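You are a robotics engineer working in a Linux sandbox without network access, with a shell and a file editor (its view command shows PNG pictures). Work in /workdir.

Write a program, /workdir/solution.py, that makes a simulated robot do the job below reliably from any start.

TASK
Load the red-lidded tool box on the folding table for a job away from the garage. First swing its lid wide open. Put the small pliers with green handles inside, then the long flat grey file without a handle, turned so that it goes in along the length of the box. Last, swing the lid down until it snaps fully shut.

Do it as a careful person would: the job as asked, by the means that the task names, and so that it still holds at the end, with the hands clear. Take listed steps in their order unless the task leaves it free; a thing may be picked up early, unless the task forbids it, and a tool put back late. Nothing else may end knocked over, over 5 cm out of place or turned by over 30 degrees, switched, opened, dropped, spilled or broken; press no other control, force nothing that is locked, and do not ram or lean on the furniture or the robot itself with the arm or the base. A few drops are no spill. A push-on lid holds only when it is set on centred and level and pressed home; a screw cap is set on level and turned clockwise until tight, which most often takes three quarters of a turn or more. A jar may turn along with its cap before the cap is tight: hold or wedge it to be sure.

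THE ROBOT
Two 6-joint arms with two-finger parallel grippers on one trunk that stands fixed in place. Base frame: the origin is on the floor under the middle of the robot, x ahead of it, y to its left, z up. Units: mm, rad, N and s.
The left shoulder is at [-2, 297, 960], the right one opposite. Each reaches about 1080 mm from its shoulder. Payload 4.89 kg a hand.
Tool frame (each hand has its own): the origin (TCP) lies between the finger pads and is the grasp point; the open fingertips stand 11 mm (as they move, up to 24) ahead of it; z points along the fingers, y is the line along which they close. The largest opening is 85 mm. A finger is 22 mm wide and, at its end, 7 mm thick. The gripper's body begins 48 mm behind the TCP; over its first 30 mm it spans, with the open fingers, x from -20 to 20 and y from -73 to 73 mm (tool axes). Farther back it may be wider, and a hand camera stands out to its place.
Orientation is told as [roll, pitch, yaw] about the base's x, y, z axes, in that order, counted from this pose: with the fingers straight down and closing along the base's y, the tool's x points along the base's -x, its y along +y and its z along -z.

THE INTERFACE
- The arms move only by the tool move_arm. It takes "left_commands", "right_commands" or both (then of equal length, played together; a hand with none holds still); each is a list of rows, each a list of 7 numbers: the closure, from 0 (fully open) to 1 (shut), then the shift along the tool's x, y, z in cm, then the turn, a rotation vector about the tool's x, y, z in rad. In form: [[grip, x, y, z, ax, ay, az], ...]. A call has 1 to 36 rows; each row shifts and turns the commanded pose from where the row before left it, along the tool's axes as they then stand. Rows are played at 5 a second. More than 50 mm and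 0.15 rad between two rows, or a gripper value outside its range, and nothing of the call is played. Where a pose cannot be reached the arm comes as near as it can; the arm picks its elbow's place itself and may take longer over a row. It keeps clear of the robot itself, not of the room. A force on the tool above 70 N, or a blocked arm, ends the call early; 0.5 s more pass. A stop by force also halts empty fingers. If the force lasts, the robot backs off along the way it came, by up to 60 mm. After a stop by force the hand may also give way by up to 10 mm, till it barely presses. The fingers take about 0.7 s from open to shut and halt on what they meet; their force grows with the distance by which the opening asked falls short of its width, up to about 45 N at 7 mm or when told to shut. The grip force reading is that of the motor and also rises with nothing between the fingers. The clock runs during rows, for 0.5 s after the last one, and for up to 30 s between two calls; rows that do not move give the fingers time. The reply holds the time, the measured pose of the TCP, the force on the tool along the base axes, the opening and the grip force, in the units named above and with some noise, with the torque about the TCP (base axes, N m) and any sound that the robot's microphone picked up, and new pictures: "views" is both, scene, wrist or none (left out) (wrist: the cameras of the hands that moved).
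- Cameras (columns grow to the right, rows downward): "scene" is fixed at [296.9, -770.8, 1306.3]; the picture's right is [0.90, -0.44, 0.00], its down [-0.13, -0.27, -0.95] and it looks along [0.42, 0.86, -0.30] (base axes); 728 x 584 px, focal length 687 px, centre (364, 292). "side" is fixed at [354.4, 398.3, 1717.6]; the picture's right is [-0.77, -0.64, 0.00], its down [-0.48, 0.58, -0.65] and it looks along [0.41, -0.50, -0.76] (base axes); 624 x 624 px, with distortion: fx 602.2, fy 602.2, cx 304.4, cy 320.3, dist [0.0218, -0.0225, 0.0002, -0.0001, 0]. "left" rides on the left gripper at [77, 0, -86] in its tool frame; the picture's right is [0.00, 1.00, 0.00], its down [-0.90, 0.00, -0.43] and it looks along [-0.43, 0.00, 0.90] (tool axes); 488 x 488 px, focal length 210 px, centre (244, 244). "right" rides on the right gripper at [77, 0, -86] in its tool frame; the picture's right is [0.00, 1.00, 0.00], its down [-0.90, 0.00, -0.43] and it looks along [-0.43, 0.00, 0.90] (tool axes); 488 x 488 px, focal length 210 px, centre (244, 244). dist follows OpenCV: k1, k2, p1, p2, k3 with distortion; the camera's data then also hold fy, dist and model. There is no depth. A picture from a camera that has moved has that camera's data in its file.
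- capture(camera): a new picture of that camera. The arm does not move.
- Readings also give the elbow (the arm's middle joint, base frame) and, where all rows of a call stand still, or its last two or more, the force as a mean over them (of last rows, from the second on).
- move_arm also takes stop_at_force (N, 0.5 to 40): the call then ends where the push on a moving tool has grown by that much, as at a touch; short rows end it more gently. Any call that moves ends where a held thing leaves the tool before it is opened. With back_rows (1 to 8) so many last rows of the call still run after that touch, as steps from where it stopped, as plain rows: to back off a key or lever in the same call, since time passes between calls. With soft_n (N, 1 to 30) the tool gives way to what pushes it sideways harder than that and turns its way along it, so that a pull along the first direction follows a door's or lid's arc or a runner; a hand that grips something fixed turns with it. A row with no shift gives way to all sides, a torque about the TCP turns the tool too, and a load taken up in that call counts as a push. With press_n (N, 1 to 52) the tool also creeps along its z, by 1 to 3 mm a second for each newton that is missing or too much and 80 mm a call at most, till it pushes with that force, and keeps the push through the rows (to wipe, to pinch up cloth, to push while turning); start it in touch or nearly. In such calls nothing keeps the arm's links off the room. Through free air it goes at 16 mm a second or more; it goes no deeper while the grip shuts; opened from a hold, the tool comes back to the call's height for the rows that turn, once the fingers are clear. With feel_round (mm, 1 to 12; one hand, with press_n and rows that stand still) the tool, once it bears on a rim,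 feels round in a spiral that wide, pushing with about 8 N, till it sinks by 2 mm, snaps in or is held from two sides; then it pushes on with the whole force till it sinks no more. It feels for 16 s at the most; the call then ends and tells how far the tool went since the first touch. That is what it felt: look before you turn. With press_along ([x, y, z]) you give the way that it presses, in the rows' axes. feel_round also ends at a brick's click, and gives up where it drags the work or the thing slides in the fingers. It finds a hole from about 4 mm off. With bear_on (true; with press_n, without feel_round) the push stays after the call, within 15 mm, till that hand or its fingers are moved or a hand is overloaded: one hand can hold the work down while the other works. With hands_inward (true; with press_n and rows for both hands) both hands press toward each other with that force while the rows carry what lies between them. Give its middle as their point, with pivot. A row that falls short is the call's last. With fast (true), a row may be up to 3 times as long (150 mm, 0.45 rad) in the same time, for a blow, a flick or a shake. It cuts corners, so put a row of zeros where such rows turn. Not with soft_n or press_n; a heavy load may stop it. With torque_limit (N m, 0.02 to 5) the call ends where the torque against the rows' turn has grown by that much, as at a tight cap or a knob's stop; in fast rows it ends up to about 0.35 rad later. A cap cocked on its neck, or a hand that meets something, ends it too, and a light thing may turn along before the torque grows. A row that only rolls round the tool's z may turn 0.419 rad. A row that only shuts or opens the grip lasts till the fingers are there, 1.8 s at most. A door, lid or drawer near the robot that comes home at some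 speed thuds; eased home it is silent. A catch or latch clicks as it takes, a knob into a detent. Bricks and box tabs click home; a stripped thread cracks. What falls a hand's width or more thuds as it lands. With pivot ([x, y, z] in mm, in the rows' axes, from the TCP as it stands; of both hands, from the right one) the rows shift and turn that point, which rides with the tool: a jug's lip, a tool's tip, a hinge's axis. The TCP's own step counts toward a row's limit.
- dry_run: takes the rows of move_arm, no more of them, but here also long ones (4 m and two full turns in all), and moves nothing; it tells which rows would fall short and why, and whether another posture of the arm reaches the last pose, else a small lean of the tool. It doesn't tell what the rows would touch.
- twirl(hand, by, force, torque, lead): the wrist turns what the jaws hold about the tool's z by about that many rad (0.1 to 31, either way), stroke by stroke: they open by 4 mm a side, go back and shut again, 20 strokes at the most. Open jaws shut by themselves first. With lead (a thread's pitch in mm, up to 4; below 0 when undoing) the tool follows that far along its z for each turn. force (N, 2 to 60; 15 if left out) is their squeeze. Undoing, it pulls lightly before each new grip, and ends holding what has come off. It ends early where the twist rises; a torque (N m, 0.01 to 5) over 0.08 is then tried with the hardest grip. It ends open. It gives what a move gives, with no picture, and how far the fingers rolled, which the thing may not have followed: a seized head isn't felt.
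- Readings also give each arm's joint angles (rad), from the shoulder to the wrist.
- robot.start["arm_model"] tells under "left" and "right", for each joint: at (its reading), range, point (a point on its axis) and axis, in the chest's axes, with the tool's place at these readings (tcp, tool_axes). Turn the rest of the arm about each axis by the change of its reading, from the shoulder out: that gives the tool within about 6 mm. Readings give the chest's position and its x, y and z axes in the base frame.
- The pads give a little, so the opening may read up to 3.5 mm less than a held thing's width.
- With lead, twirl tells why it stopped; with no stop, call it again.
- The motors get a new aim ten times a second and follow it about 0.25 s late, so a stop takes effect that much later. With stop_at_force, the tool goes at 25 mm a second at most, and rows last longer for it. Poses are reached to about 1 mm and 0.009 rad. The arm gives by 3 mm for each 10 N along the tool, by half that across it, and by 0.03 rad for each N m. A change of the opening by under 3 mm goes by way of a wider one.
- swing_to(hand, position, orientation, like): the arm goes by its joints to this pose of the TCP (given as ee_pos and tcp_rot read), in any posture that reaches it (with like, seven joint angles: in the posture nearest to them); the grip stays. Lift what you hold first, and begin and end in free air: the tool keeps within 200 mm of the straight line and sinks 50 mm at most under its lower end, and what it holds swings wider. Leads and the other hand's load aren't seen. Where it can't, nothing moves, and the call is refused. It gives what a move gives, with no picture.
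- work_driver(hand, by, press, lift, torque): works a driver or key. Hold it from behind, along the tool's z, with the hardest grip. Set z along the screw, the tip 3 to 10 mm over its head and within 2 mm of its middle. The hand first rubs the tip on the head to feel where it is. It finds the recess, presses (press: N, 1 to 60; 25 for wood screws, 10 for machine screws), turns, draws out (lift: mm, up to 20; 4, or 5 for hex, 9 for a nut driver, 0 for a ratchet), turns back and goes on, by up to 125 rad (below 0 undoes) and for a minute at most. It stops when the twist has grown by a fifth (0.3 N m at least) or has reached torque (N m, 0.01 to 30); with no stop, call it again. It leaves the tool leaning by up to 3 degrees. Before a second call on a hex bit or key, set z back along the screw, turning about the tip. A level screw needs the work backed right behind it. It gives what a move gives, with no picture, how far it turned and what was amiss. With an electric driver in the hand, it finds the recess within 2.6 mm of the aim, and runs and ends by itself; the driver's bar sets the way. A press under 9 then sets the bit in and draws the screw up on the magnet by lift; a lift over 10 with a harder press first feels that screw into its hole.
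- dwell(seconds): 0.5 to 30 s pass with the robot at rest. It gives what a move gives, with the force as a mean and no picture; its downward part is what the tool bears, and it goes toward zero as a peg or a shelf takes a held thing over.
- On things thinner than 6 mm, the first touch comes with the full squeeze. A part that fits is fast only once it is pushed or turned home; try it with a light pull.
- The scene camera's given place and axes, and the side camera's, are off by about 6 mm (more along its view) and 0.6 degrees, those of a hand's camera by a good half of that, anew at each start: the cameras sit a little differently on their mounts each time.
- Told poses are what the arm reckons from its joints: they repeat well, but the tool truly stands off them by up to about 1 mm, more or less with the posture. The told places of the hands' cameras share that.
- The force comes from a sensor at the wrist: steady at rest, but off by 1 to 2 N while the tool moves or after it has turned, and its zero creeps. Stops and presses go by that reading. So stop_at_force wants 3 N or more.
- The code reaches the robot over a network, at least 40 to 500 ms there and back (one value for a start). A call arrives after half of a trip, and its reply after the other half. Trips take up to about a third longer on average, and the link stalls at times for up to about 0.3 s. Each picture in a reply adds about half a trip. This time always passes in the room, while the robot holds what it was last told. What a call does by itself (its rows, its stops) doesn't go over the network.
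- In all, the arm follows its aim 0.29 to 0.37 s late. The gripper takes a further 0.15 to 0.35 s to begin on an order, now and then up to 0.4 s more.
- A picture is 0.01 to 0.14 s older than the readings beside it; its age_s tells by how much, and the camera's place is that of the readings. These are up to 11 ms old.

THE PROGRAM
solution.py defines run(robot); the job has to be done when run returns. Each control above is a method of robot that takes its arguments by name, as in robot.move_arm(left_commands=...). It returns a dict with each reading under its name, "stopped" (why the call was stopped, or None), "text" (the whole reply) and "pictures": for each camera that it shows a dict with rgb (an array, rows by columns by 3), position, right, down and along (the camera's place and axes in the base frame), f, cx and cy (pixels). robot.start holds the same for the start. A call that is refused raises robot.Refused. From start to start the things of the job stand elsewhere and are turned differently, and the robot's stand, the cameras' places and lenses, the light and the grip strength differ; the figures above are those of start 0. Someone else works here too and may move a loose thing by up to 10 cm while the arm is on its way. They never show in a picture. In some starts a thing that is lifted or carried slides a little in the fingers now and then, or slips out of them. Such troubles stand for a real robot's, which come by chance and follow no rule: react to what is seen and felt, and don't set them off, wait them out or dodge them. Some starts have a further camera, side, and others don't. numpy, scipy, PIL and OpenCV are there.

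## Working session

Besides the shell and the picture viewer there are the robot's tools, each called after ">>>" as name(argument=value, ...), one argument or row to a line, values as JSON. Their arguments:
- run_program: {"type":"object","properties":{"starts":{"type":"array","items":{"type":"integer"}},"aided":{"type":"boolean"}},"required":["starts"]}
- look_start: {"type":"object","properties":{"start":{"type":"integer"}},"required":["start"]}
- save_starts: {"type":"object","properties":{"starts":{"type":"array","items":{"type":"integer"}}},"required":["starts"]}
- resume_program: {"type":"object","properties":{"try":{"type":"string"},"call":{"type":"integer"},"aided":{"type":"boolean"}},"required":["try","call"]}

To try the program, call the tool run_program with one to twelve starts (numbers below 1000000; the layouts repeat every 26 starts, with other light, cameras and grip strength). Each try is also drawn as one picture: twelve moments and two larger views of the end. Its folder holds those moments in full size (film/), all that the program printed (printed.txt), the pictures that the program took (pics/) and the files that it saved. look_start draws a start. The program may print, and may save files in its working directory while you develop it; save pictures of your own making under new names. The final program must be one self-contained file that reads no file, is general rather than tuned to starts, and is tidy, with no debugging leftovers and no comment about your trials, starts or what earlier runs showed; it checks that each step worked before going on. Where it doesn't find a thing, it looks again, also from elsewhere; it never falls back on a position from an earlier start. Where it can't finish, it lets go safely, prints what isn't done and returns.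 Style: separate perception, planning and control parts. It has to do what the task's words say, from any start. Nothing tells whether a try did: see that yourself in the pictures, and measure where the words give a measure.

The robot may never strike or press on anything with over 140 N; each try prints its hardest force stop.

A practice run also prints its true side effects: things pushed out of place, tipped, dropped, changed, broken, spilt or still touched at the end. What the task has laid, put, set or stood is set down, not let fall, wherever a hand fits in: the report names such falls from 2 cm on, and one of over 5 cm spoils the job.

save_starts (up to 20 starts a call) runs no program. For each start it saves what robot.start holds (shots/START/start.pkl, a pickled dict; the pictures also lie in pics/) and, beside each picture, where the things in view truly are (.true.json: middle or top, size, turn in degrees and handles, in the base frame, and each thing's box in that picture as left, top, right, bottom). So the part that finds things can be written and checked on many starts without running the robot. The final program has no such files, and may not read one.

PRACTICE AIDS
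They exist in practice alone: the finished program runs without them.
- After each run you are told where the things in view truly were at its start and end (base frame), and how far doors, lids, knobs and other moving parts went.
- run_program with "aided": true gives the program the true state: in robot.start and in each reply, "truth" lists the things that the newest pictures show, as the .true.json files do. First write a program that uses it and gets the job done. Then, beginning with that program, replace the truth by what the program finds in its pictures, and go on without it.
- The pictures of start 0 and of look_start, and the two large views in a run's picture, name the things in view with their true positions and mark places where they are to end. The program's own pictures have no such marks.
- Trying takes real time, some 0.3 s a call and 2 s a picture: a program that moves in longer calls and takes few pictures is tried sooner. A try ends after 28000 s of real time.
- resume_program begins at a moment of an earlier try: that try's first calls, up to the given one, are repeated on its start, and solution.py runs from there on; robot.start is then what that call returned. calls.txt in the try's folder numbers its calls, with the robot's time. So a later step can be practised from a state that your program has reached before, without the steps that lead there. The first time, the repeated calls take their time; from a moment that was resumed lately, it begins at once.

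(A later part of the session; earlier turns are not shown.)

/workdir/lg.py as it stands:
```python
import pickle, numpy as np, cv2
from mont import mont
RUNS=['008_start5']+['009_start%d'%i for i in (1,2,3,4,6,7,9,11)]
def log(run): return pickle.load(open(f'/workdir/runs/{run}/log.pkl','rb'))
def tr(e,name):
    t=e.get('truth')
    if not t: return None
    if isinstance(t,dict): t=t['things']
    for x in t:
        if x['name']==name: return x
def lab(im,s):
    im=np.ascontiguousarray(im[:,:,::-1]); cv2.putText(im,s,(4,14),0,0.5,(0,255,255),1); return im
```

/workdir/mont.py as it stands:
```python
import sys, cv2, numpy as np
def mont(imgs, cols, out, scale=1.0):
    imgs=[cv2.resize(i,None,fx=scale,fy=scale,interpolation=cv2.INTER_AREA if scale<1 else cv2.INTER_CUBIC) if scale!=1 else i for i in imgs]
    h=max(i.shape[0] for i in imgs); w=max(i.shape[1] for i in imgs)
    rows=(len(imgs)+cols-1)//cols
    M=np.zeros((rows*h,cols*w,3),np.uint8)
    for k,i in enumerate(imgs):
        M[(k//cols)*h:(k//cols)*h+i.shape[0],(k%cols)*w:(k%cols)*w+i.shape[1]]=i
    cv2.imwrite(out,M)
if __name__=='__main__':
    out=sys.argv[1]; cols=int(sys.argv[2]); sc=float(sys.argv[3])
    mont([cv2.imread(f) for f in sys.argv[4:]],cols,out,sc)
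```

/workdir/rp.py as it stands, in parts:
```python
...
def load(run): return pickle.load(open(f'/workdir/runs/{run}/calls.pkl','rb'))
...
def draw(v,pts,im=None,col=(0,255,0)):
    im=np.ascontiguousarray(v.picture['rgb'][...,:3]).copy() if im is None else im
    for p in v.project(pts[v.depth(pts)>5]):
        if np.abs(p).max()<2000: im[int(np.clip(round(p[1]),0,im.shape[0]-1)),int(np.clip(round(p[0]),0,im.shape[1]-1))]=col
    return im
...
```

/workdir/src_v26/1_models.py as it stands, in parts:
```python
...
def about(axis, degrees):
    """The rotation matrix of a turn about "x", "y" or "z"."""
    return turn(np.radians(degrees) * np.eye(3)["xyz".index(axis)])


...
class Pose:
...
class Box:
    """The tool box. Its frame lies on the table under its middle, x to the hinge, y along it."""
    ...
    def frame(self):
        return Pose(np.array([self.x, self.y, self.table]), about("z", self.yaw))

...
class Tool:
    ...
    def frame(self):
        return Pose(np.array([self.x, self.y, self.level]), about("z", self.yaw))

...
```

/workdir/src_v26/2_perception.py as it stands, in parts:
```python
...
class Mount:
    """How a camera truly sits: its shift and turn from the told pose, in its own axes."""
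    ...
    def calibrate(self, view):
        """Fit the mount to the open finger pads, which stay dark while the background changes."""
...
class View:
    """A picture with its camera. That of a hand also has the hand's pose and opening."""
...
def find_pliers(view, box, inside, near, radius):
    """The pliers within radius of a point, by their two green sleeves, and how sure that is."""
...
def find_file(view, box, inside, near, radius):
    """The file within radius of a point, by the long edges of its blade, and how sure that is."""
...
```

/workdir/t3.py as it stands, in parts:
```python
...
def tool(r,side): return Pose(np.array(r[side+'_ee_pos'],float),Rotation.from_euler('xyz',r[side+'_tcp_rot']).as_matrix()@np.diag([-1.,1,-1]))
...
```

>>> run_program(
  starts=[87,88,89,90,91,92,93,94,95,96,97,98],
)

```text
start 87: the program ran to its end; ended at 217 s after 84 calls; force stops 0; side effects: none; picture: runs/026_start87/film.png
truly, at the start (base frame, mm): tool box lid middle [773.0, -102.0, 907.0], turned to -0.0 degrees (shut 0.0, open 105.0); small pliers middle [672.0, 163.0, 746.0], turned 113.0 degrees; tool box middle [775.0, -102.0, 802.0], turned -90.0 degrees; flat file middle [589.0, 95.0, 742.0], turned -88.0 degrees
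truly, at the end (base frame, mm): tool box lid middle [775.0, -101.0, 907.0], turned to -0.0 degrees (shut 0.0, open 105.0); small pliers middle [805.0, -54.0, 751.0], turned 90.0 degrees; tool box middle [776.0, -101.0, 802.0], turned -90.0 degrees; flat file middle [762.0, -125.0, 747.0], turned -90.0 degrees
truly, parts that move: tool box lid turns from 0 (shut) to 105 (open) degrees: -0 at the start, -0 to 105 on the way, -0 at the end; small pliers handle turns from 0 (shut) to -28 (open) degrees: 0 at the start, -0.5 to 0 on the way, 0 at the end; circlip pliers handle turns from 0 (shut) to -28 (open) degrees: -0 at the start, -0 to -0 on the way, -0 at the end; grinding disc turns from 0 (shut) to 360 (open) degrees: -0 at the start, -0 to -0 on the way, -0 at the end; locking pliers lever turns from 0 (shut) to -25 (open) degrees: -0 at the start, -0 to -0 on the way, -0 at the end
The box is loaded and shut.

start 88: the program ran to its end; ended at 308 s after 130 calls; force stops 0; side effects: none; picture: runs/026_start88/film.png
truly, at the start (base frame, mm): tool box lid middle [823.0, -102.0, 907.0], turned to -0.0 degrees (shut 0.0, open 105.0); small pliers middle [722.0, 163.0, 746.0], turned 113.0 degrees; tool box middle [825.0, -102.0, 802.0], turned -90.0 degrees; flat file middle [642.0, 14.0, 742.0], turned -93.0 degrees
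truly, at the end (base frame, mm): tool box lid middle [825.0, -100.0, 907.0], turned to -0.0 degrees (shut 0.0, open 105.0); small pliers middle [856.0, -8.0, 751.0], turned 90.0 degrees; tool box middle [826.0, -100.0, 802.0], turned -91.0 degrees; flat file middle [811.0, -110.0, 747.0], turned -91.0 degrees
truly, parts that move: tool box lid turns from 0 (shut) to 105 (open) degrees: -0 at the start, -0 to 105 on the way, -0 at the end; small pliers handle turns from 0 (shut) to -28 (open) degrees: 0 at the start, -2.2 to 0 on the way, -1.5 at the end; circlip pliers handle turns from 0 (shut) to -28 (open) degrees: -0 at the start, -0 to -0 on the way, -0 at the end; grinding disc turns from 0 (shut) to 360 (open) degrees: -0 at the start, -0 to -0 on the way, -0 at the end; locking pliers lever turns from 0 (shut) to -25 (open) degrees: -0 at the start, -0 to -0 on the way, -0 at the end
Trying to lay the pliers in the box: the hand is no longer over the pliers.
Trying to lay the pliers in the box: what the left hand held has left its fingers.
The box is loaded and shut.

start 89: the program ran to its end; ended at 240 s after 92 calls; force stops 0; side effects: none; picture: runs/026_start89/film.png
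truly, at the start (base frame, mm): tool box lid middle [773.0, -103.0, 907.0], turned to -0.0 degrees (shut 0.0, open 105.0); small pliers middle [672.0, 163.0, 746.0], turned 113.0 degrees; tool box middle [775.0, -103.0, 802.0], turned -90.0 degrees; flat file middle [596.0, -44.0, 742.0], turned -105.0 degrees
truly, at the end (base frame, mm): tool box lid middle [774.0, -101.0, 907.0], turned to -0.0 degrees (shut 0.0, open 105.0); small pliers middle [804.0, -55.0, 751.0], turned 91.0 degrees; tool box middle [776.0, -101.0, 802.0], turned -90.0 degrees; flat file middle [761.0, -126.0, 747.0], turned -90.0 degrees
truly, parts that move: tool box lid turns from 0 (shut) to 105 (open) degrees: -0 at the start, -0 to 105 on the way, -0 at the end; small pliers handle turns from 0 (shut) to -28 (open) degrees: 0 at the start, -1.5 to 0 on the way, -1.5 at the end; circlip pliers handle turns from 0 (shut) to -28 (open) degrees: -0 at the start, -0 to -0 on the way, -0 at the end; grinding disc turns from 0 (shut) to 360 (open) degrees: -0 at the start, -0 to -0 on the way, -0 at the end; locking pliers lever turns from 0 (shut) to -25 (open) degrees: -0 at the start, -0 to -0 on the way, -0 at the end
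The box is loaded and shut.

start 90: the program ran to its end; ended at 904 s after 329 calls; force stops 0; side effects: none; picture: runs/026_start90/film.png
truly, at the start (base frame, mm): tool box lid middle [773.0, -152.0, 907.0], turned to -0.0 degrees (shut 0.0, open 105.0); small pliers middle [672.0, 113.0, 746.0], turned 113.0 degrees; tool box middle [775.0, -152.0, 802.0], turned -90.0 degrees; flat file middle [579.0, 47.0, 742.0], turned -95.0 degrees
truly, at the end (base frame, mm): tool box lid middle [776.0, -150.0, 907.0], turned to -0.0 degrees (shut 0.0, open 105.0); small pliers middle [772.0, -104.0, 750.0], turned 94.0 degrees; tool box middle [777.0, -150.0, 802.0], turned -90.0 degrees; flat file middle [751.0, -161.0, 747.0], turned -81.0 degrees
truly, parts that move: tool box lid turns from 0 (shut) to 105 (open) degrees: -0 at the start, -0 to 105 on the way, -0 at the end; small pliers handle turns from 0 (shut) to -28 (open) degrees: 0 at the start, -3.2 to 0 on the way, -2.6 at the end; circlip pliers handle turns from 0 (shut) to -28 (open) degrees: -0 at the start, -0 to -0 on the way, -0 at the end; grinding disc turns from 0 (shut) to 360 (open) degrees: -0 at the start, -0 to -0 on the way, -0 at the end; locking pliers lever turns from 0 (shut) to -25 (open) degrees: -0 at the start, -0 to -0 on the way, -0 at the end
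Trying to lay the pliers in the box: the hand is no longer over the pliers.
Trying to lay the file in the box: no file to be seen.
Trying to lay the file in the box: no file to be seen.
Trying to lay the file in the box: no file to be seen.
Trying to lay the file in the box: no file to be seen.
Trying to lay the file in the box: no file to be seen.
Trying to lay the file in the box: no file to be seen.
Trying to lay the file in the box: no file to be seen.
Trying to lay the file in the box: no file to be seen.
Trying to lay the file in the box: no file to be seen.
Trying to lay the file in the box: no file to be seen.
Not done: lay the file in the box.

start 91: the program ran to its end; ended at 238 s after 83 calls; force stops 0; side effects: none; picture: runs/026_start91/film.png
truly, at the start (base frame, mm): tool box lid middle [773.0, -102.0, 907.0], turned to -0.0 degrees (shut 0.0, open 105.0); small pliers middle [672.0, 163.0, 746.0], turned 113.0 degrees; tool box middle [775.0, -102.0, 802.0], turned -90.0 degrees; flat file middle [582.0, -52.0, 742.0], turned -87.0 degrees
truly, at the end (base frame, mm): tool box lid middle [774.0, -103.0, 907.0], turned to -0.0 degrees (shut 0.0, open 105.0); small pliers middle [804.0, -54.0, 751.0], turned 91.0 degrees; tool box middle [776.0, -103.0, 802.0], turned -90.0 degrees; flat file middle [757.0, -112.0, 747.0], turned -90.0 degrees
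truly, parts that move: tool box lid turns from 0 (shut) to 105 (open) degrees: -0 at the start, -0 to 105 on the way, -0 at the end; small pliers handle turns from 0 (shut) to -28 (open) degrees: 0 at the start, -2.1 to 0 on the way, -2.1 at the end; circlip pliers handle turns from 0 (shut) to -28 (open) degrees: -0 at the start, -0 to -0 on the way, -0 at the end; grinding disc turns from 0 (shut) to 360 (open) degrees: -0 at the start, -0 to -0 on the way, -0 at the end; locking pliers lever turns from 0 (shut) to -25 (open) degrees: -0 at the start, -0 to -0 on the way, -0 at the end
The box is loaded and shut.

start 92: the program ran to its end; ended at 261 s after 102 calls; force stops 0; side effects: none; picture: runs/026_start92/film.png
truly, at the start (base frame, mm): tool box lid middle [773.0, -153.0, 907.0], turned to -0.0 degrees (shut 0.0, open 105.0); small pliers middle [672.0, 113.0, 746.0], turned 113.0 degrees; tool box middle [775.0, -153.0, 802.0], turned -90.0 degrees; flat file middle [583.0, 145.0, 742.0], turned 96.0 degrees
truly, at the end (base frame, mm): tool box lid middle [774.0, -149.0, 907.0], turned to -0.0 degrees (shut 0.0, open 105.0); small pliers middle [802.0, -103.0, 751.0], turned 92.0 degrees; tool box middle [775.0, -149.0, 802.0], turned -90.0 degrees; flat file middle [756.0, -124.0, 747.0], turned 90.0 degrees
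truly, parts that move: tool box lid turns from 0 (shut) to 105 (open) degrees: -0 at the start, -0 to 105 on the way, -0 at the end; small pliers handle turns from 0 (shut) to -28 (open) degrees: 0 at the start, -1.4 to 0 on the way, -1.4 at the end; circlip pliers handle turns from 0 (shut) to -28 (open) degrees: -0 at the start, -0 to -0 on the way, -0 at the end; grinding disc turns from 0 (shut) to 360 (open) degrees: -0 at the start, -0 to -0 on the way, -0 at the end; locking pliers lever turns from 0 (shut) to -25 (open) degrees: -0 at the start, -0 to -0 on the way, -0 at the end
Trying to lay the pliers in the box: what the right hand held has left its fingers.
The box is loaded and shut.

start 93: the program ran to its end; ended at 259 s after 110 calls; force stops 0; side effects: none; picture: runs/026_start93/film.png
truly, at the start (base frame, mm): tool box lid middle [760.0, -180.0, 907.0], turned to -0.0 degrees (shut 0.0, open 105.0); small pliers middle [672.0, 113.0, 746.0], turned 113.0 degrees; tool box middle [761.0, -180.0, 801.0], turned -87.0 degrees; flat file middle [631.0, 9.0, 742.0], turned -91.0 degrees
truly, at the end (base frame, mm): tool box lid middle [761.0, -183.0, 907.0], turned to -0.0 degrees (shut 0.0, open 105.0); small pliers middle [788.0, -134.0, 750.0], turned 94.0 degrees; tool box middle [762.0, -183.0, 802.0], turned -87.0 degrees; flat file middle [751.0, -208.0, 746.0], turned -87.0 degrees
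truly, parts that move: tool box lid turns from 0 (shut) to 105 (open) degrees: -0 at the start, -0 to 105 on the way, -0 at the end; small pliers handle turns from 0 (shut) to -28 (open) degrees: 0 at the start, 0 to 0 on the way, -0 at the end; grinding disc turns from 0 (shut) to 360 (open) degrees: -0 at the start, -0 to -0 on the way, -0 at the end; locking pliers lever turns from 0 (shut) to -25 (open) degrees: -0 at the start, -0 to -0 on the way, -0 at the end; circlip pliers handle turns from 0 (shut) to -28 (open) degrees: -0 at the start, -0 to -0 on the way, -0 at the end
Trying to lay the file in the box: the hand is no longer over the file.
The box is loaded and shut.

start 94: the program ran to its end; ended at 320 s after 112 calls; force stops 0; side effects: none; picture: runs/026_start94/film.png
truly, at the start (base frame, mm): tool box lid middle [823.0, -153.0, 907.0], turned to -0.0 degrees (shut 0.0, open 105.0); small pliers middle [722.0, 113.0, 746.0], turned 113.0 degrees; tool box middle [825.0, -153.0, 802.0], turned -90.0 degrees; flat file middle [624.0, -75.0, 742.0], turned -92.0 degrees
truly, at the end (base frame, mm): tool box lid middle [825.0, -147.0, 907.0], turned to -0.0 degrees (shut 0.0, open 105.0); small pliers middle [855.0, -100.0, 751.0], turned 90.0 degrees; tool box middle [826.0, -147.0, 802.0], turned -91.0 degrees; flat file middle [808.0, -173.0, 747.0], turned -90.0 degrees
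truly, parts that move: tool box lid turns from 0 (shut) to 105 (open) degrees: -0 at the start, -0 to 105 on the way, -0 at the end; small pliers handle turns from 0 (shut) to -28 (open) degrees: 0 at the start, -1 to 0 on the way, -0.6 at the end; circlip pliers handle turns from 0 (shut) to -28 (open) degrees: -0 at the start, -0 to -0 on the way, -0 at the end; grinding disc turns from 0 (shut) to 360 (open) degrees: -0 at the start, -0 to -0 on the way, -0 at the end; locking pliers lever turns from 0 (shut) to -25 (open) degrees: -0 at the start, -0 to -0 on the way, -0 at the end
Trying to lay the file in the box: what the right hand held has left its fingers.
The box is loaded and shut.

start 95: the program ran to its end; ended at 390 s after 180 calls; force stops 0; side effects: none; picture: runs/026_start95/film.png
truly, at the start (base frame, mm): tool box lid middle [803.0, -122.0, 907.0], turned to -0.0 degrees (shut 0.0, open 105.0); small pliers middle [722.0, 163.0, 746.0], turned 113.0 degrees; tool box middle [804.0, -122.0, 801.0], turned -89.0 degrees; flat file middle [630.0, 60.0, 742.0], turned -100.0 degrees
truly, at the end (base frame, mm): tool box lid middle [978.0, -117.0, 957.0], turned to 105.0 degrees (shut 0.0, open 105.0); small pliers middle [716.0, 160.0, 746.0], turned 112.0 degrees; tool box middle [804.0, -121.0, 801.0], turned -89.0 degrees; flat file middle [630.0, 60.0, 742.0], turned -100.0 degrees
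truly, parts that move: tool box lid turns from 0 (shut) to 105 (open) degrees: -0 at the start, -0 to 105 on the way, 105 at the end; small pliers handle turns from 0 (shut) to -28 (open) degrees: 0 at the start, -1 to 0 on the way, -0.8 at the end; grinding disc turns from 0 (shut) to 360 (open) degrees: -0 at the start, -0 to -0 on the way, -0 at the end; locking pliers lever turns from 0 (shut) to -25 (open) degrees: -0 at the start, -0 to -0 on the way, -0 at the end; circlip pliers handle turns from 0 (shut) to -28 (open) degrees: -0 at the start, -0 to -0 on the way, -0 at the end
Trying to lay the pliers in the box: the fingers closed to 0 mm, so not on the pliers.
Trying to lay the pliers in the box: the hand is no longer over the pliers.
Trying to lay the pliers in the box: the hand is no longer over the pliers.
Trying to lay the pliers in the box: the hand is no longer over the pliers.
Trying to lay the pliers in the box: the hand is no longer over the pliers.
Trying to lay the pliers in the box: the hand is no longer over the pliers.
Trying to lay the pliers in the box: the hand is no longer over the pliers.
Trying to lay the pliers in the box: the fingers closed to 0 mm, so not on the pliers.
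Trying to lay the pliers in the box: the hand is no longer over the pliers.
Trying to lay the pliers in the box: the hand is no longer over the pliers.
Not done: lay the pliers in the box, lay the file in the box, shut the lid.

start 96: the program ran to its end; ended at 253 s after 93 calls; force stops 0; side effects: none; picture: runs/026_start96/film.png
truly, at the start (base frame, mm): tool box lid middle [773.0, -52.0, 907.0], turned to -0.0 degrees (shut 0.0, open 105.0); small pliers middle [672.0, 213.0, 746.0], turned 113.0 degrees; tool box middle [775.0, -52.0, 802.0], turned -90.0 degrees; flat file middle [602.0, 122.0, 742.0], turned -89.0 degrees
truly, at the end (base frame, mm): tool box lid middle [776.0, -51.0, 907.0], turned to -0.0 degrees (shut 0.0, open 105.0); small pliers middle [808.0, -4.0, 751.0], turned 92.0 degrees; tool box middle [778.0, -51.0, 802.0], turned -90.0 degrees; flat file middle [766.0, -76.0, 747.0], turned -90.0 degrees
truly, parts that move: tool box lid turns from 0 (shut) to 105 (open) degrees: -0 at the start, -0 to 105 on the way, -0 at the end; small pliers handle turns from 0 (shut) to -28 (open) degrees: 0 at the start, -0.5 to 0 on the way, -0.2 at the end; circlip pliers handle turns from 0 (shut) to -28 (open) degrees: -0 at the start, -0 to -0 on the way, -0 at the end; grinding disc turns from 0 (shut) to 360 (open) degrees: -0 at the start, -0 to -0 on the way, -0 at the end; locking pliers lever turns from 0 (shut) to -25 (open) degrees: -0 at the start, -0 to -0 on the way, -0 at the end
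The box is loaded and shut.

start 97: the program ran to its end; ended at 199 s after 81 calls; force stops 0; side effects: none; picture: runs/026_start97/film.png
truly, at the start (base frame, mm): tool box lid middle [773.0, -153.0, 907.0], turned to -0.0 degrees (shut 0.0, open 105.0); small pliers middle [672.0, 113.0, 746.0], turned 113.0 degrees; tool box middle [775.0, -153.0, 802.0], turned -90.0 degrees; flat file middle [576.0, -31.0, 742.0], turned -91.0 degrees
truly, at the end (base frame, mm): tool box lid middle [775.0, -153.0, 907.0], turned to -0.0 degrees (shut 0.0, open 105.0); small pliers middle [806.0, -104.0, 751.0], turned 90.0 degrees; tool box middle [777.0, -153.0, 802.0], turned -90.0 degrees; flat file middle [759.0, -162.0, 747.0], turned -90.0 degrees
truly, parts that move: tool box lid turns from 0 (shut) to 105 (open) degrees: -0 at the start, -0 to 105 on the way, -0 at the end; small pliers handle turns from 0 (shut) to -28 (open) degrees: 0 at the start, -1.9 to 0 on the way, -1.9 at the end; circlip pliers handle turns from 0 (shut) to -28 (open) degrees: -0 at the start, -0 to -0 on the way, -0 at the end; grinding disc turns from 0 (shut) to 360 (open) degrees: -0 at the start, -0 to -0 on the way, -0 at the end; locking pliers lever turns from 0 (shut) to -25 (open) degrees: -0 at the start, -0 to -0 on the way, -0 at the end
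The box is loaded and shut.

start 98: the program ran to its end; ended at 208 s after 83 calls; force stops 0; side effects: none; picture: runs/026_start98/film.png
truly, at the start (base frame, mm): tool box lid middle [773.0, -103.0, 907.0], turned to -0.0 degrees (shut 0.0, open 105.0); small pliers middle [672.0, 163.0, 746.0], turned 113.0 degrees; tool box middle [775.0, -103.0, 802.0], turned -90.0 degrees; flat file middle [588.0, 22.0, 742.0], turned -92.0 degrees
truly, at the end (base frame, mm): tool box lid middle [775.0, -103.0, 907.0], turned to -0.0 degrees (shut 0.0, open 105.0); small pliers middle [807.0, -56.0, 751.0], turned 91.0 degrees; tool box middle [776.0, -103.0, 802.0], turned -90.0 degrees; flat file middle [763.0, -129.0, 747.0], turned -90.0 degrees
truly, parts that move: tool box lid turns from 0 (shut) to 105 (open) degrees: -0 at the start, -0 to 105 on the way, -0 at the end; small pliers handle turns from 0 (shut) to -28 (open) degrees: 0 at the start, -1.5 to 0 on the way, -1.5 at the end; circlip pliers handle turns from 0 (shut) to -28 (open) degrees: -0 at the start, -0 to -0 on the way, -0 at the end; grinding disc turns from 0 (shut) to 360 (open) degrees: -0 at the start, -0 to -0 on the way, -0 at the end; locking pliers lever turns from 0 (shut) to -25 (open) degrees: -0 at the start, -0 to -0 on the way, -0 at the end
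The box is loaded and shut.
```

```bash
cd /workdir; ls runs/026_start95/pics | grep png | tr '\n' ' '; echo; head -60 runs/026_start95/calls.txt | cut -c1-200; ls runs/026_start90/pics | grep png | tr '\n' ' '
```

```text
000_left.png 000_right.png 000_scene.png 000_side.png 004_right.png 007_right.png 009_right.png 012_right.png 021_right.png 026_left.png 033_left.png 044_right.png 047_right.png 052_left.png 058_left.png 064_right.png 067_right.png 072_left.png 078_left.png 084_right.png 086_right.png 091_left.png 097_left.png 103_right.png 105_right.png 110_left.png 116_left.png 122_right.png 124_right.png 128_left.png 134_left.png 140_right.png 142_right.png 147_left.png 153_left.png 158_right.png 161_right.png 165_left.png 171_left.png 181_right.png 183_right.png 187_left.png 193_left.png 198_right.png 200_right.png 205_left.png 210_left.png 
1 5.1 s move_arm
2 7.7 s move_arm
3 7.8 s capture
4 12.9 s move_arm
5 13.0 s capture
6 15.7 s move_arm
7 15.8 s capture
8 30.2 s move_arm
9 30.3 s capture
10 35.0 s move_arm
11 37.1 s move_arm
12 44.0 s move_arm
13 46.0 s move_arm
14 47.3 s move_arm
15 48.5 s move_arm
16 48.6 s capture
17 53.2 s move_arm
18 53.3 s dry_run
19 56.7 s move_arm
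20 56.8 s capture
21 57.4 s dry_run
22 58.1 s dry_run
23 60.9 s move_arm
24 67.3 s move_arm
25 67.4 s capture
26 68.9 s move_arm
27 70.6 s move_arm
28 71.8 s move_arm
29 73.8 s move_arm
30 75.8 s move_arm
31 78.2 s move_arm
32 81.7 s move_arm
33 84.9 s move_arm
34 85.0 s capture
35 87.8 s move_arm
36 87.9 s capture
37 92.5 s move_arm
38 92.5 s dry_run
39 95.8 s move_arm
40 95.8 s capture
41 96.5 s dry_run
42 97.2 s dry_run
43 100.0 s move_arm
44 106.4 s move_arm
45 106.5 s capture
46 109.0 s move_arm
47 111.2 s move_arm
48 114.8 s move_arm
49 118.0 s move_arm
50 118.1 s capture
51 120.9 s move_arm
52 121.0 s capture
53 125.6 s move_arm
54 125.7 s dry_run
55 128.9 s move_arm
56 129.0 s capture
57 129.6 s dry_run
58 130.2 s dry_run
59 133.2 s move_arm
60 139.6 s move_arm
000_left.png 000_right.png 000_scene.png 000_side.png 004_right.png 006_right.png 009_right.png 012_right.png 021_right.png 025_right.png 032_right.png 037_right.png 039_right.png 043_right.png 050_right.png 067_right.png 071_right.png 080_left.png 108_right.png 112_right.png 116_right.png 119_right.png 124_left.png 129_right.png 132_right.png 134_right.png 137_right.png 141_right.png 144_right.png 148_right.png 152_left.png 157_right.png 159_right.png 161_right.png 165_right.png 168_right.png 171_right.png 175_right.png 179_left.png 184_right.png 186_right.png 188_right.png 191_right.png 195_right.png 198_right.png 201_right.png 206_left.png 210_right.png 213_right.png 215_right.png 218_right.png 221_right.png 224_right.png 228_right.png 232_left.png 237_right.png 239_right.png 241_right.png 244_right.png 247_right.png 251_right.png 254_right.png 258_left.png 263_right.png 265_right.png 267_right.png 270_right.png 273_right.png 277_right.png 280_right.png 284_left.png 289_right.png 291_right.png 293_right.png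 296_right.png 299_right.png 302_right.png 306_right.png 310_left.png 314_right.png 316_right.png 319_right.png 322_right.png 325_right.png 328_right.png 331_right.png 336_left.png 340_right.png 342_right.png 344_right.png 347_right.png 350_right.png 354_right.png 357_right.png 361_left.png 365_right.png 368_right.png 370_right.png 377_right.png 
```

View /workdir/runs/026_start95/film.png

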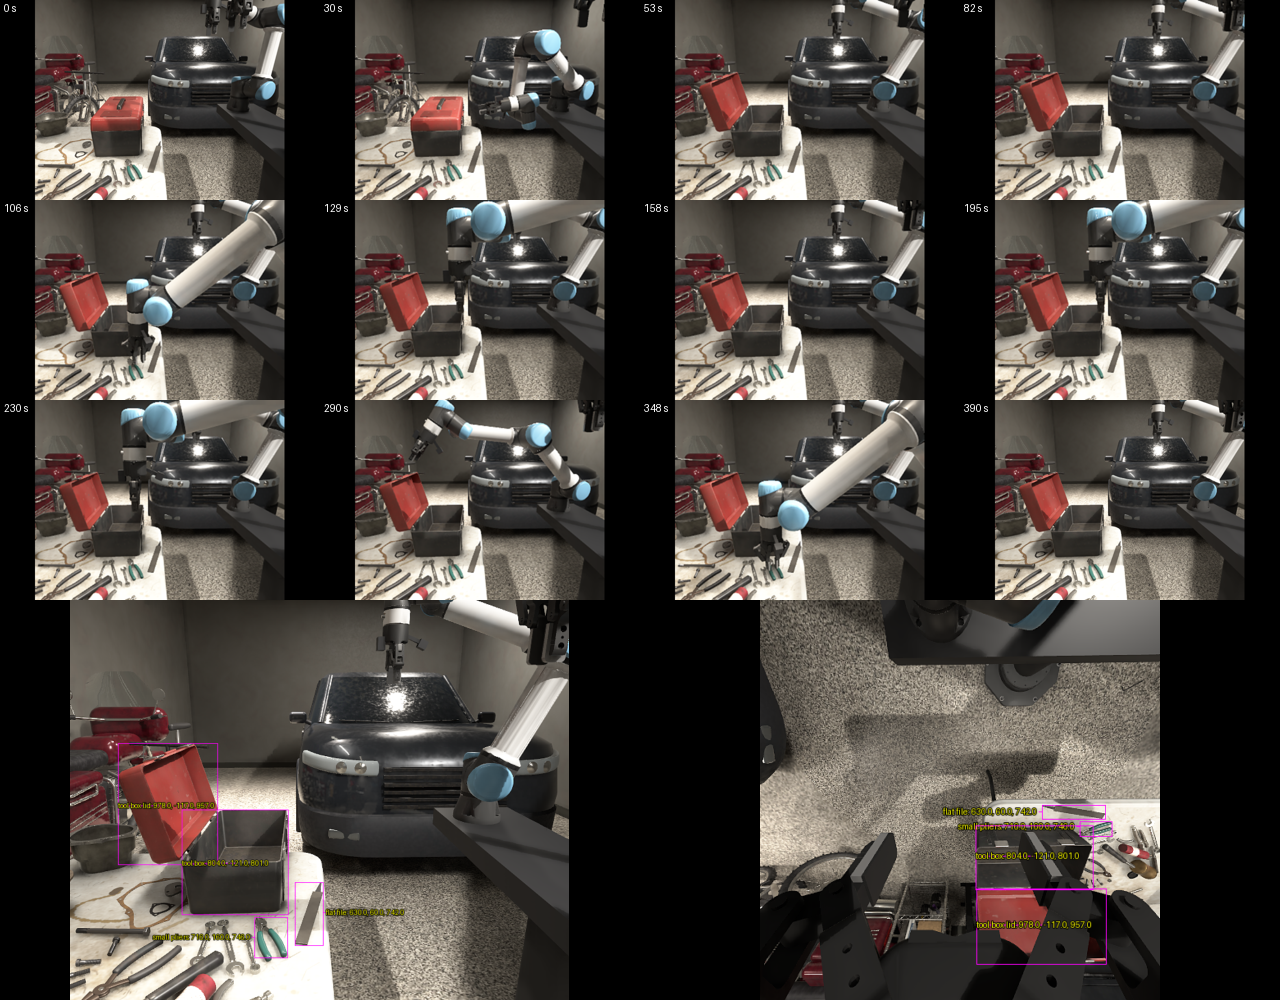

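```bash
cd /workdir && cat > fp.py <<'E'
"""views of a clean-build run, from its saved pictures"""
from rp import *
import json, glob, os
REL=Rotation.from_matrix(np.array([[0,1,0],[-.9,0,-.43],[-.43,0,.9]]).T).as_matrix()
def pview(run,name,opening,mounts):
    pic=json.load(open(f'runs/{run}/pics/{name}.json')); pic['rgb']=cv2.imread(f'runs/{run}/pics/{name}.png')[...,::-1].copy()
    for a in ('right','down','along','position'): pic[a]=np.array(pic[a],float)
    ax=Rotation.from_matrix(np.stack([pic[x] for x in ('right','down','along')],1)).as_matrix()@REL.T
    m=mounts.setdefault(name[4:],Mount()); v=View(pic,m,Pose(pic['position']-ax@[77,0,-86],ax),opening)
    if opening>84: m.calibrate(v)
    return v
E
python - <<'E'
from fp import *
run='026_start95'; M={}; box=Box(805,-121,740,1.3,105.); ims=[]
pview(run,'000_left',85.2,M)
true=np.array([722,163,0])+about('z',113)@[-40+66,-4.5,0]; print('true middle about',true)
for n,o in (('026',85.2),('033',22),('052',85.2),('058',22),('072',85.2),('078',22)):
    v=pview(run,n+'_left',o,M); p,q=find_pliers(v,box,False,v.tool.position,300. if o>80 else 110.)
    print(n,M['left'].calibrated,M['left'].error*[1,1,1,1e3,1e3,1e3],v.tool.position,round(v.tool.heading),f'{q:.2f}',p.middle,round(p.yaw),round(p.spread))
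    ims.append(draw(v,p.body,col=(255,0,255))[...,::-1])
cv2.imwrite('v/a.png',np.vstack([np.hstack(ims[0::2]),np.hstack(ims[1::2])]))
E
```

```text
true middle about [716.  188.7   0. ]
026 False [0. 0. 0. 0. 0. 0.] [ 697.3  190.2 1006.2] 1 0.98 [711.  181.3 746. ] 114 0
033 False [0. 0. 0. 0. 0. 0.] [697.9 174.9 788.2] -65 0.95 [706.  193.9 746. ] 114 1
052 False [0. 0. 0. 0. 0. 0.] [ 685.9  193.2 1005.8] 1 0.99 [706.8 176.6 746. ] 111 1
058 False [0. 0. 0. 0. 0. 0.] [696.7 159.7 789.6] -63 0.98 [701.3 190.7 746. ] 112 2
072 False [0. 0. 0. 0. 0. 0.] [ 683.2  191.  1005.8] 1 0.99 [706.8 176.9 746. ] 112 1
078 False [0. 0. 0. 0. 0. 0.] [687.5 182.8 788.6] -69 0.90 [701.1 191.  746. ] 111 2
```

View /workdir/v/a.png

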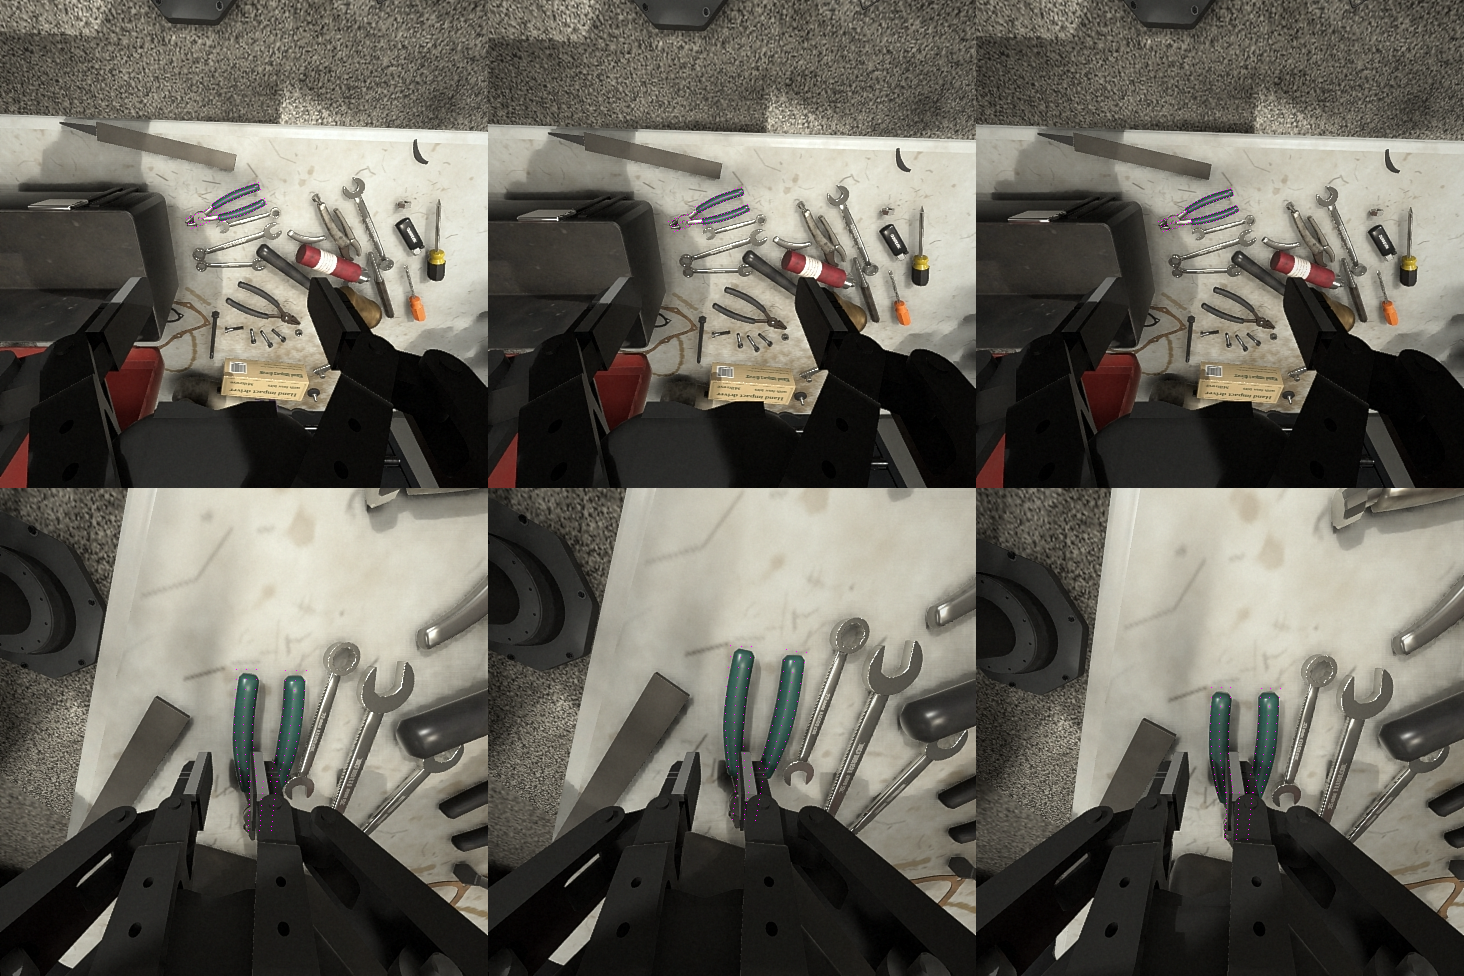

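```bash
cd /workdir && cat > t43.py <<'E'
from fp import *
import sol
log=[]
_p=sol.pull_to_edges
def p(numbers,prior,spread,traces,reach):
    r=_p(numbers,prior,spread,traces,reach); log.append((reach,r[0]*[1,1,1,1e3,1e3,1e3],round(r[1],2),traces[0].locate(r[0]),traces[0].locate(np.zeros(6)))); return r
sol.pull_to_edges=p
run='026_start95'; M={}; ims=[]
for n in ('000','026','052'):
    log.clear(); v=pview(run,n+'_left',85.2,M); print(n,[(a,b,c) for a,b,c,d,e in log])
    S=4; im=cv2.cvtColor(np.clip(M['left'].brightest**.5*18,0,255).astype(np.uint8),cv2.COLOR_GRAY2BGR)[255:385,60:420]; im=cv2.resize(im,None,fx=S,fy=S)
    for pts,c in ((log[-1][3],(0,255,0)),(log[-1][4],(0,0,255))):
        for q in pts: cv2.circle(im,(int((q[0]-60+.5)*S),int((q[1]-255+.5)*S)),2,c,-1)
    ims.append(im)
cv2.imwrite('v/a.png',np.vstack(ims))
E
python t43.py
```

```text
000 [(16, array([  0.1,  -3.1, -17.8,   0. ,  -1. , -12.7]), np.float64(0.4)), (8, array([  1.5,  -1.4, -15.8,  -0.6,  -2.1,  -1.3]), np.float64(0.33)), (4, array([  2.4,  -0.8, -12. ,  -0.4,  -0.3,   0.4]), np.float64(0.48)), (2, array([ 4.6,  0.7, -1.9, -0.4,  1.1, -0.8]), np.float64(0.52)), (2, array([ 4.8,  0.7, -1.1, -0.4,  1.2, -1.1]), np.float64(0.5))]
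026 [(16, array([  0.4,  -2.8, -15.7,   0.2,  -0.8, -12.2]), np.float64(0.46)), (8, array([  2. ,  -1. , -13.6,  -0.1,  -3.1,  -2.7]), np.float64(0.48)), (4, array([  2. ,  -1. , -12.9,  -0.1,  -1.9,  -2.5]), np.float64(0.52)), (2, array([  2.1,  -1. , -12.7,  -0.2,   0.2,  -0.7]), np.float64(0.5)), (2, array([  2. ,  -1.1, -13.2,  -0.1,  -0. ,  -0.8]), np.float64(0.5))]
052 [(16, array([  1.9,  -1.4, -13.3,   1.7,  -5.4, -12.1]), np.float64(0.62)), (8, array([  2. ,  -0.9, -13.7,   0. ,  -3.7,  -3.5]), np.float64(0.46)), (4, array([  2. ,  -1. , -13.1,  -0. ,  -2.1,  -2.7]), np.float64(0.5)), (2, array([  2.2,  -1. , -12.6,  -0.2,   0.4,  -0.5]), np.float64(0.52)), (2, array([  2.1,  -1. , -12.9,  -0.2,   0.2,  -0.7]), np.float64(0.52))]
```

View /workdir/v/a.png

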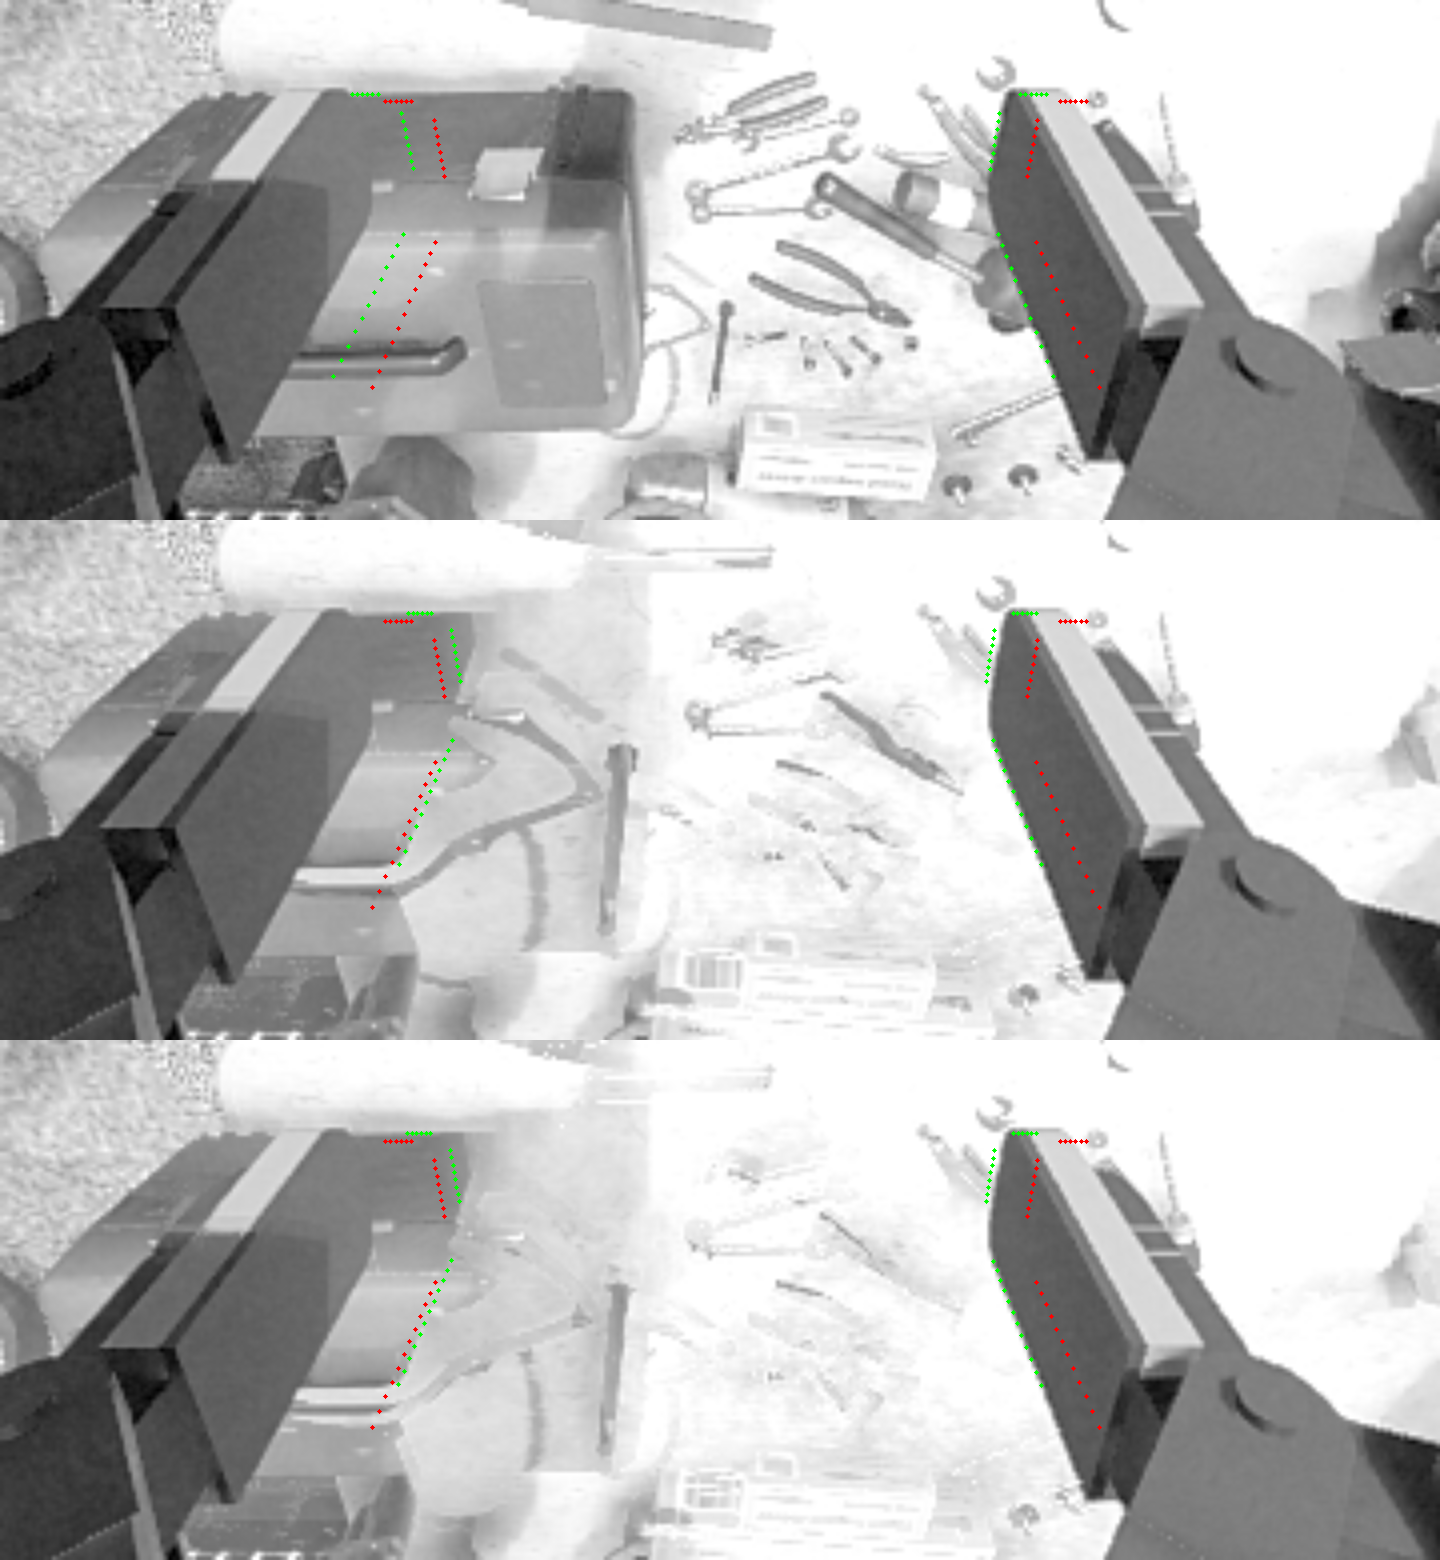

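```bash
cd /workdir && sed -n 20,125p runs/026_start90/calls.txt | cut -c1-60 | paste - - - - | head -30; python - <<'E'
from fp import *
run='026_start90'; M={}; box=Box(777,-150,740,0,105.); ims=[]
for n in ('000_right','004_right','006_right','009_right','012_right','021_right'): pview(run,n,85.2,M)
print(M['right'].calibrated,M['right'].error)
for n,o in (('025_right',85.2),('032_right',22),('043_right',85.2),('050_right',22),('067_right',85.2),('071_right',85.2),('080_left',38),('108_right',85.2),('112_right',85.2)):
    v=pview(run,n,o,M); ims.append(v.picture['rgb'][...,::-1])
    if n[:3] in('067','108','112'):
        p,q=find_pliers(v,box,True,box.frame.position,180.); f,r=find_file(v,box,True,box.frame.position,180.)
        print(n,v.tool.position,f'{q:.2f}',p and (p.middle,round(p.yaw)),f'file {r:.2f}',f.middle,round(f.yaw))
cv2.imwrite('v/a.png',np.vstack([np.hstack(ims[k:k+3]) for k in (0,3,6)]))
E
```

```text
20 56.0 s dry_run	21 56.9 s dry_run	22 59.8 s move_arm	23 66.3 s move_arm
24 66.5 s capture	25 68.6 s move_arm	26 70.8 s move_arm	27 74.9 s move_arm
28 75.2 s capture	29 78.1 s move_arm	30 78.3 s capture	31 79.0 s dry_run
32 82.3 s move_arm	33 82.5 s capture	34 83.3 s dry_run	35 84.0 s dry_run
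36 87.8 s move_arm	37 94.3 s move_arm	38 94.5 s capture	39 96.1 s move_arm
40 98.4 s move_arm	41 99.7 s move_arm	42 102.0 s move_arm	43 103.7 s move_arm
44 108.4 s move_arm	45 114.5 s move_arm	46 117.0 s move_arm	47 119.1 s move_arm
48 121.6 s move_arm	49 121.8 s dry_run	50 125.5 s move_arm	51 125.7 s capture
52 126.3 s dry_run	53 128.7 s move_arm	54 129.2 s capture	55 133.5 s dry_run
56 133.8 s dry_run	57 134.3 s dry_run	58 138.0 s move_arm	59 142.5 s move_arm
60 149.6 s move_arm	61 149.8 s capture	62 152.8 s move_arm	63 155.2 s move_arm
64 156.5 s move_arm	65 158.8 s move_arm	66 160.4 s move_arm	67 166.4 s move_arm
68 167.7 s move_arm	69 170.9 s move_arm	70 172.1 s move_arm	71 174.2 s move_arm
72 176.4 s move_arm	73 178.8 s move_arm	74 183.0 s move_arm	75 184.7 s move_arm
76 189.4 s move_arm	77 195.7 s move_arm	78 197.6 s move_arm	79 199.1 s move_arm
80 201.1 s move_arm	81 203.4 s move_arm	82 203.6 s dry_run	83 207.3 s move_arm
84 207.5 s capture	85 213.9 s dry_run	86 216.4 s move_arm	87 216.6 s capture
88 223.3 s dry_run	89 225.5 s move_arm	90 225.8 s capture	91 232.3 s dry_run
92 234.6 s move_arm	93 234.8 s capture	94 243.8 s move_arm	95 244.1 s dry_run
96 247.3 s move_arm	97 247.6 s capture	98 257.5 s move_arm	99 257.7 s dry_run
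100 261.6 s move_arm	101 261.8 s capture	102 271.8 s move_arm	103 272.1 s capture
104 275.1 s move_arm	105 275.3 s capture	106 276.0 s dry_run	107 278.5 s move_arm
108 278.7 s capture	109 285.1 s dry_run	110 287.6 s move_arm	111 287.8 s capture
112 294.0 s dry_run	113 296.2 s move_arm	114 296.5 s capture	115 302.9 s dry_run
116 305.2 s move_arm	117 305.4 s capture	118 314.3 s move_arm	119 314.5 s dry_run
120 317.7 s move_arm	121 317.9 s capture	122 327.4 s move_arm	123 327.6 s dry_run
124 331.5 s move_arm	125 331.7 s capture		
True [-4.   2.1  1.4 -0.  -0.  -0. ]
067_right [761.7 -76.  940.3] 0.89 (array([776.8, -77.5, 751. ]), 90) file 0.31 [ 819.9 -239.1  747. ] 72
108_right [ 762.5 -137.2  940.3] 0.93 (array([776.1, -75.3, 751. ]), 93) file 0.55 [ 782.5 -231.7  747. ] 89
112_right [ 615.2   67.7 1006.1] 0.74 (array([779.9, -70.4, 751. ]), -77) file 0.40 [ 783.8 -262.9  747. ] 92
```

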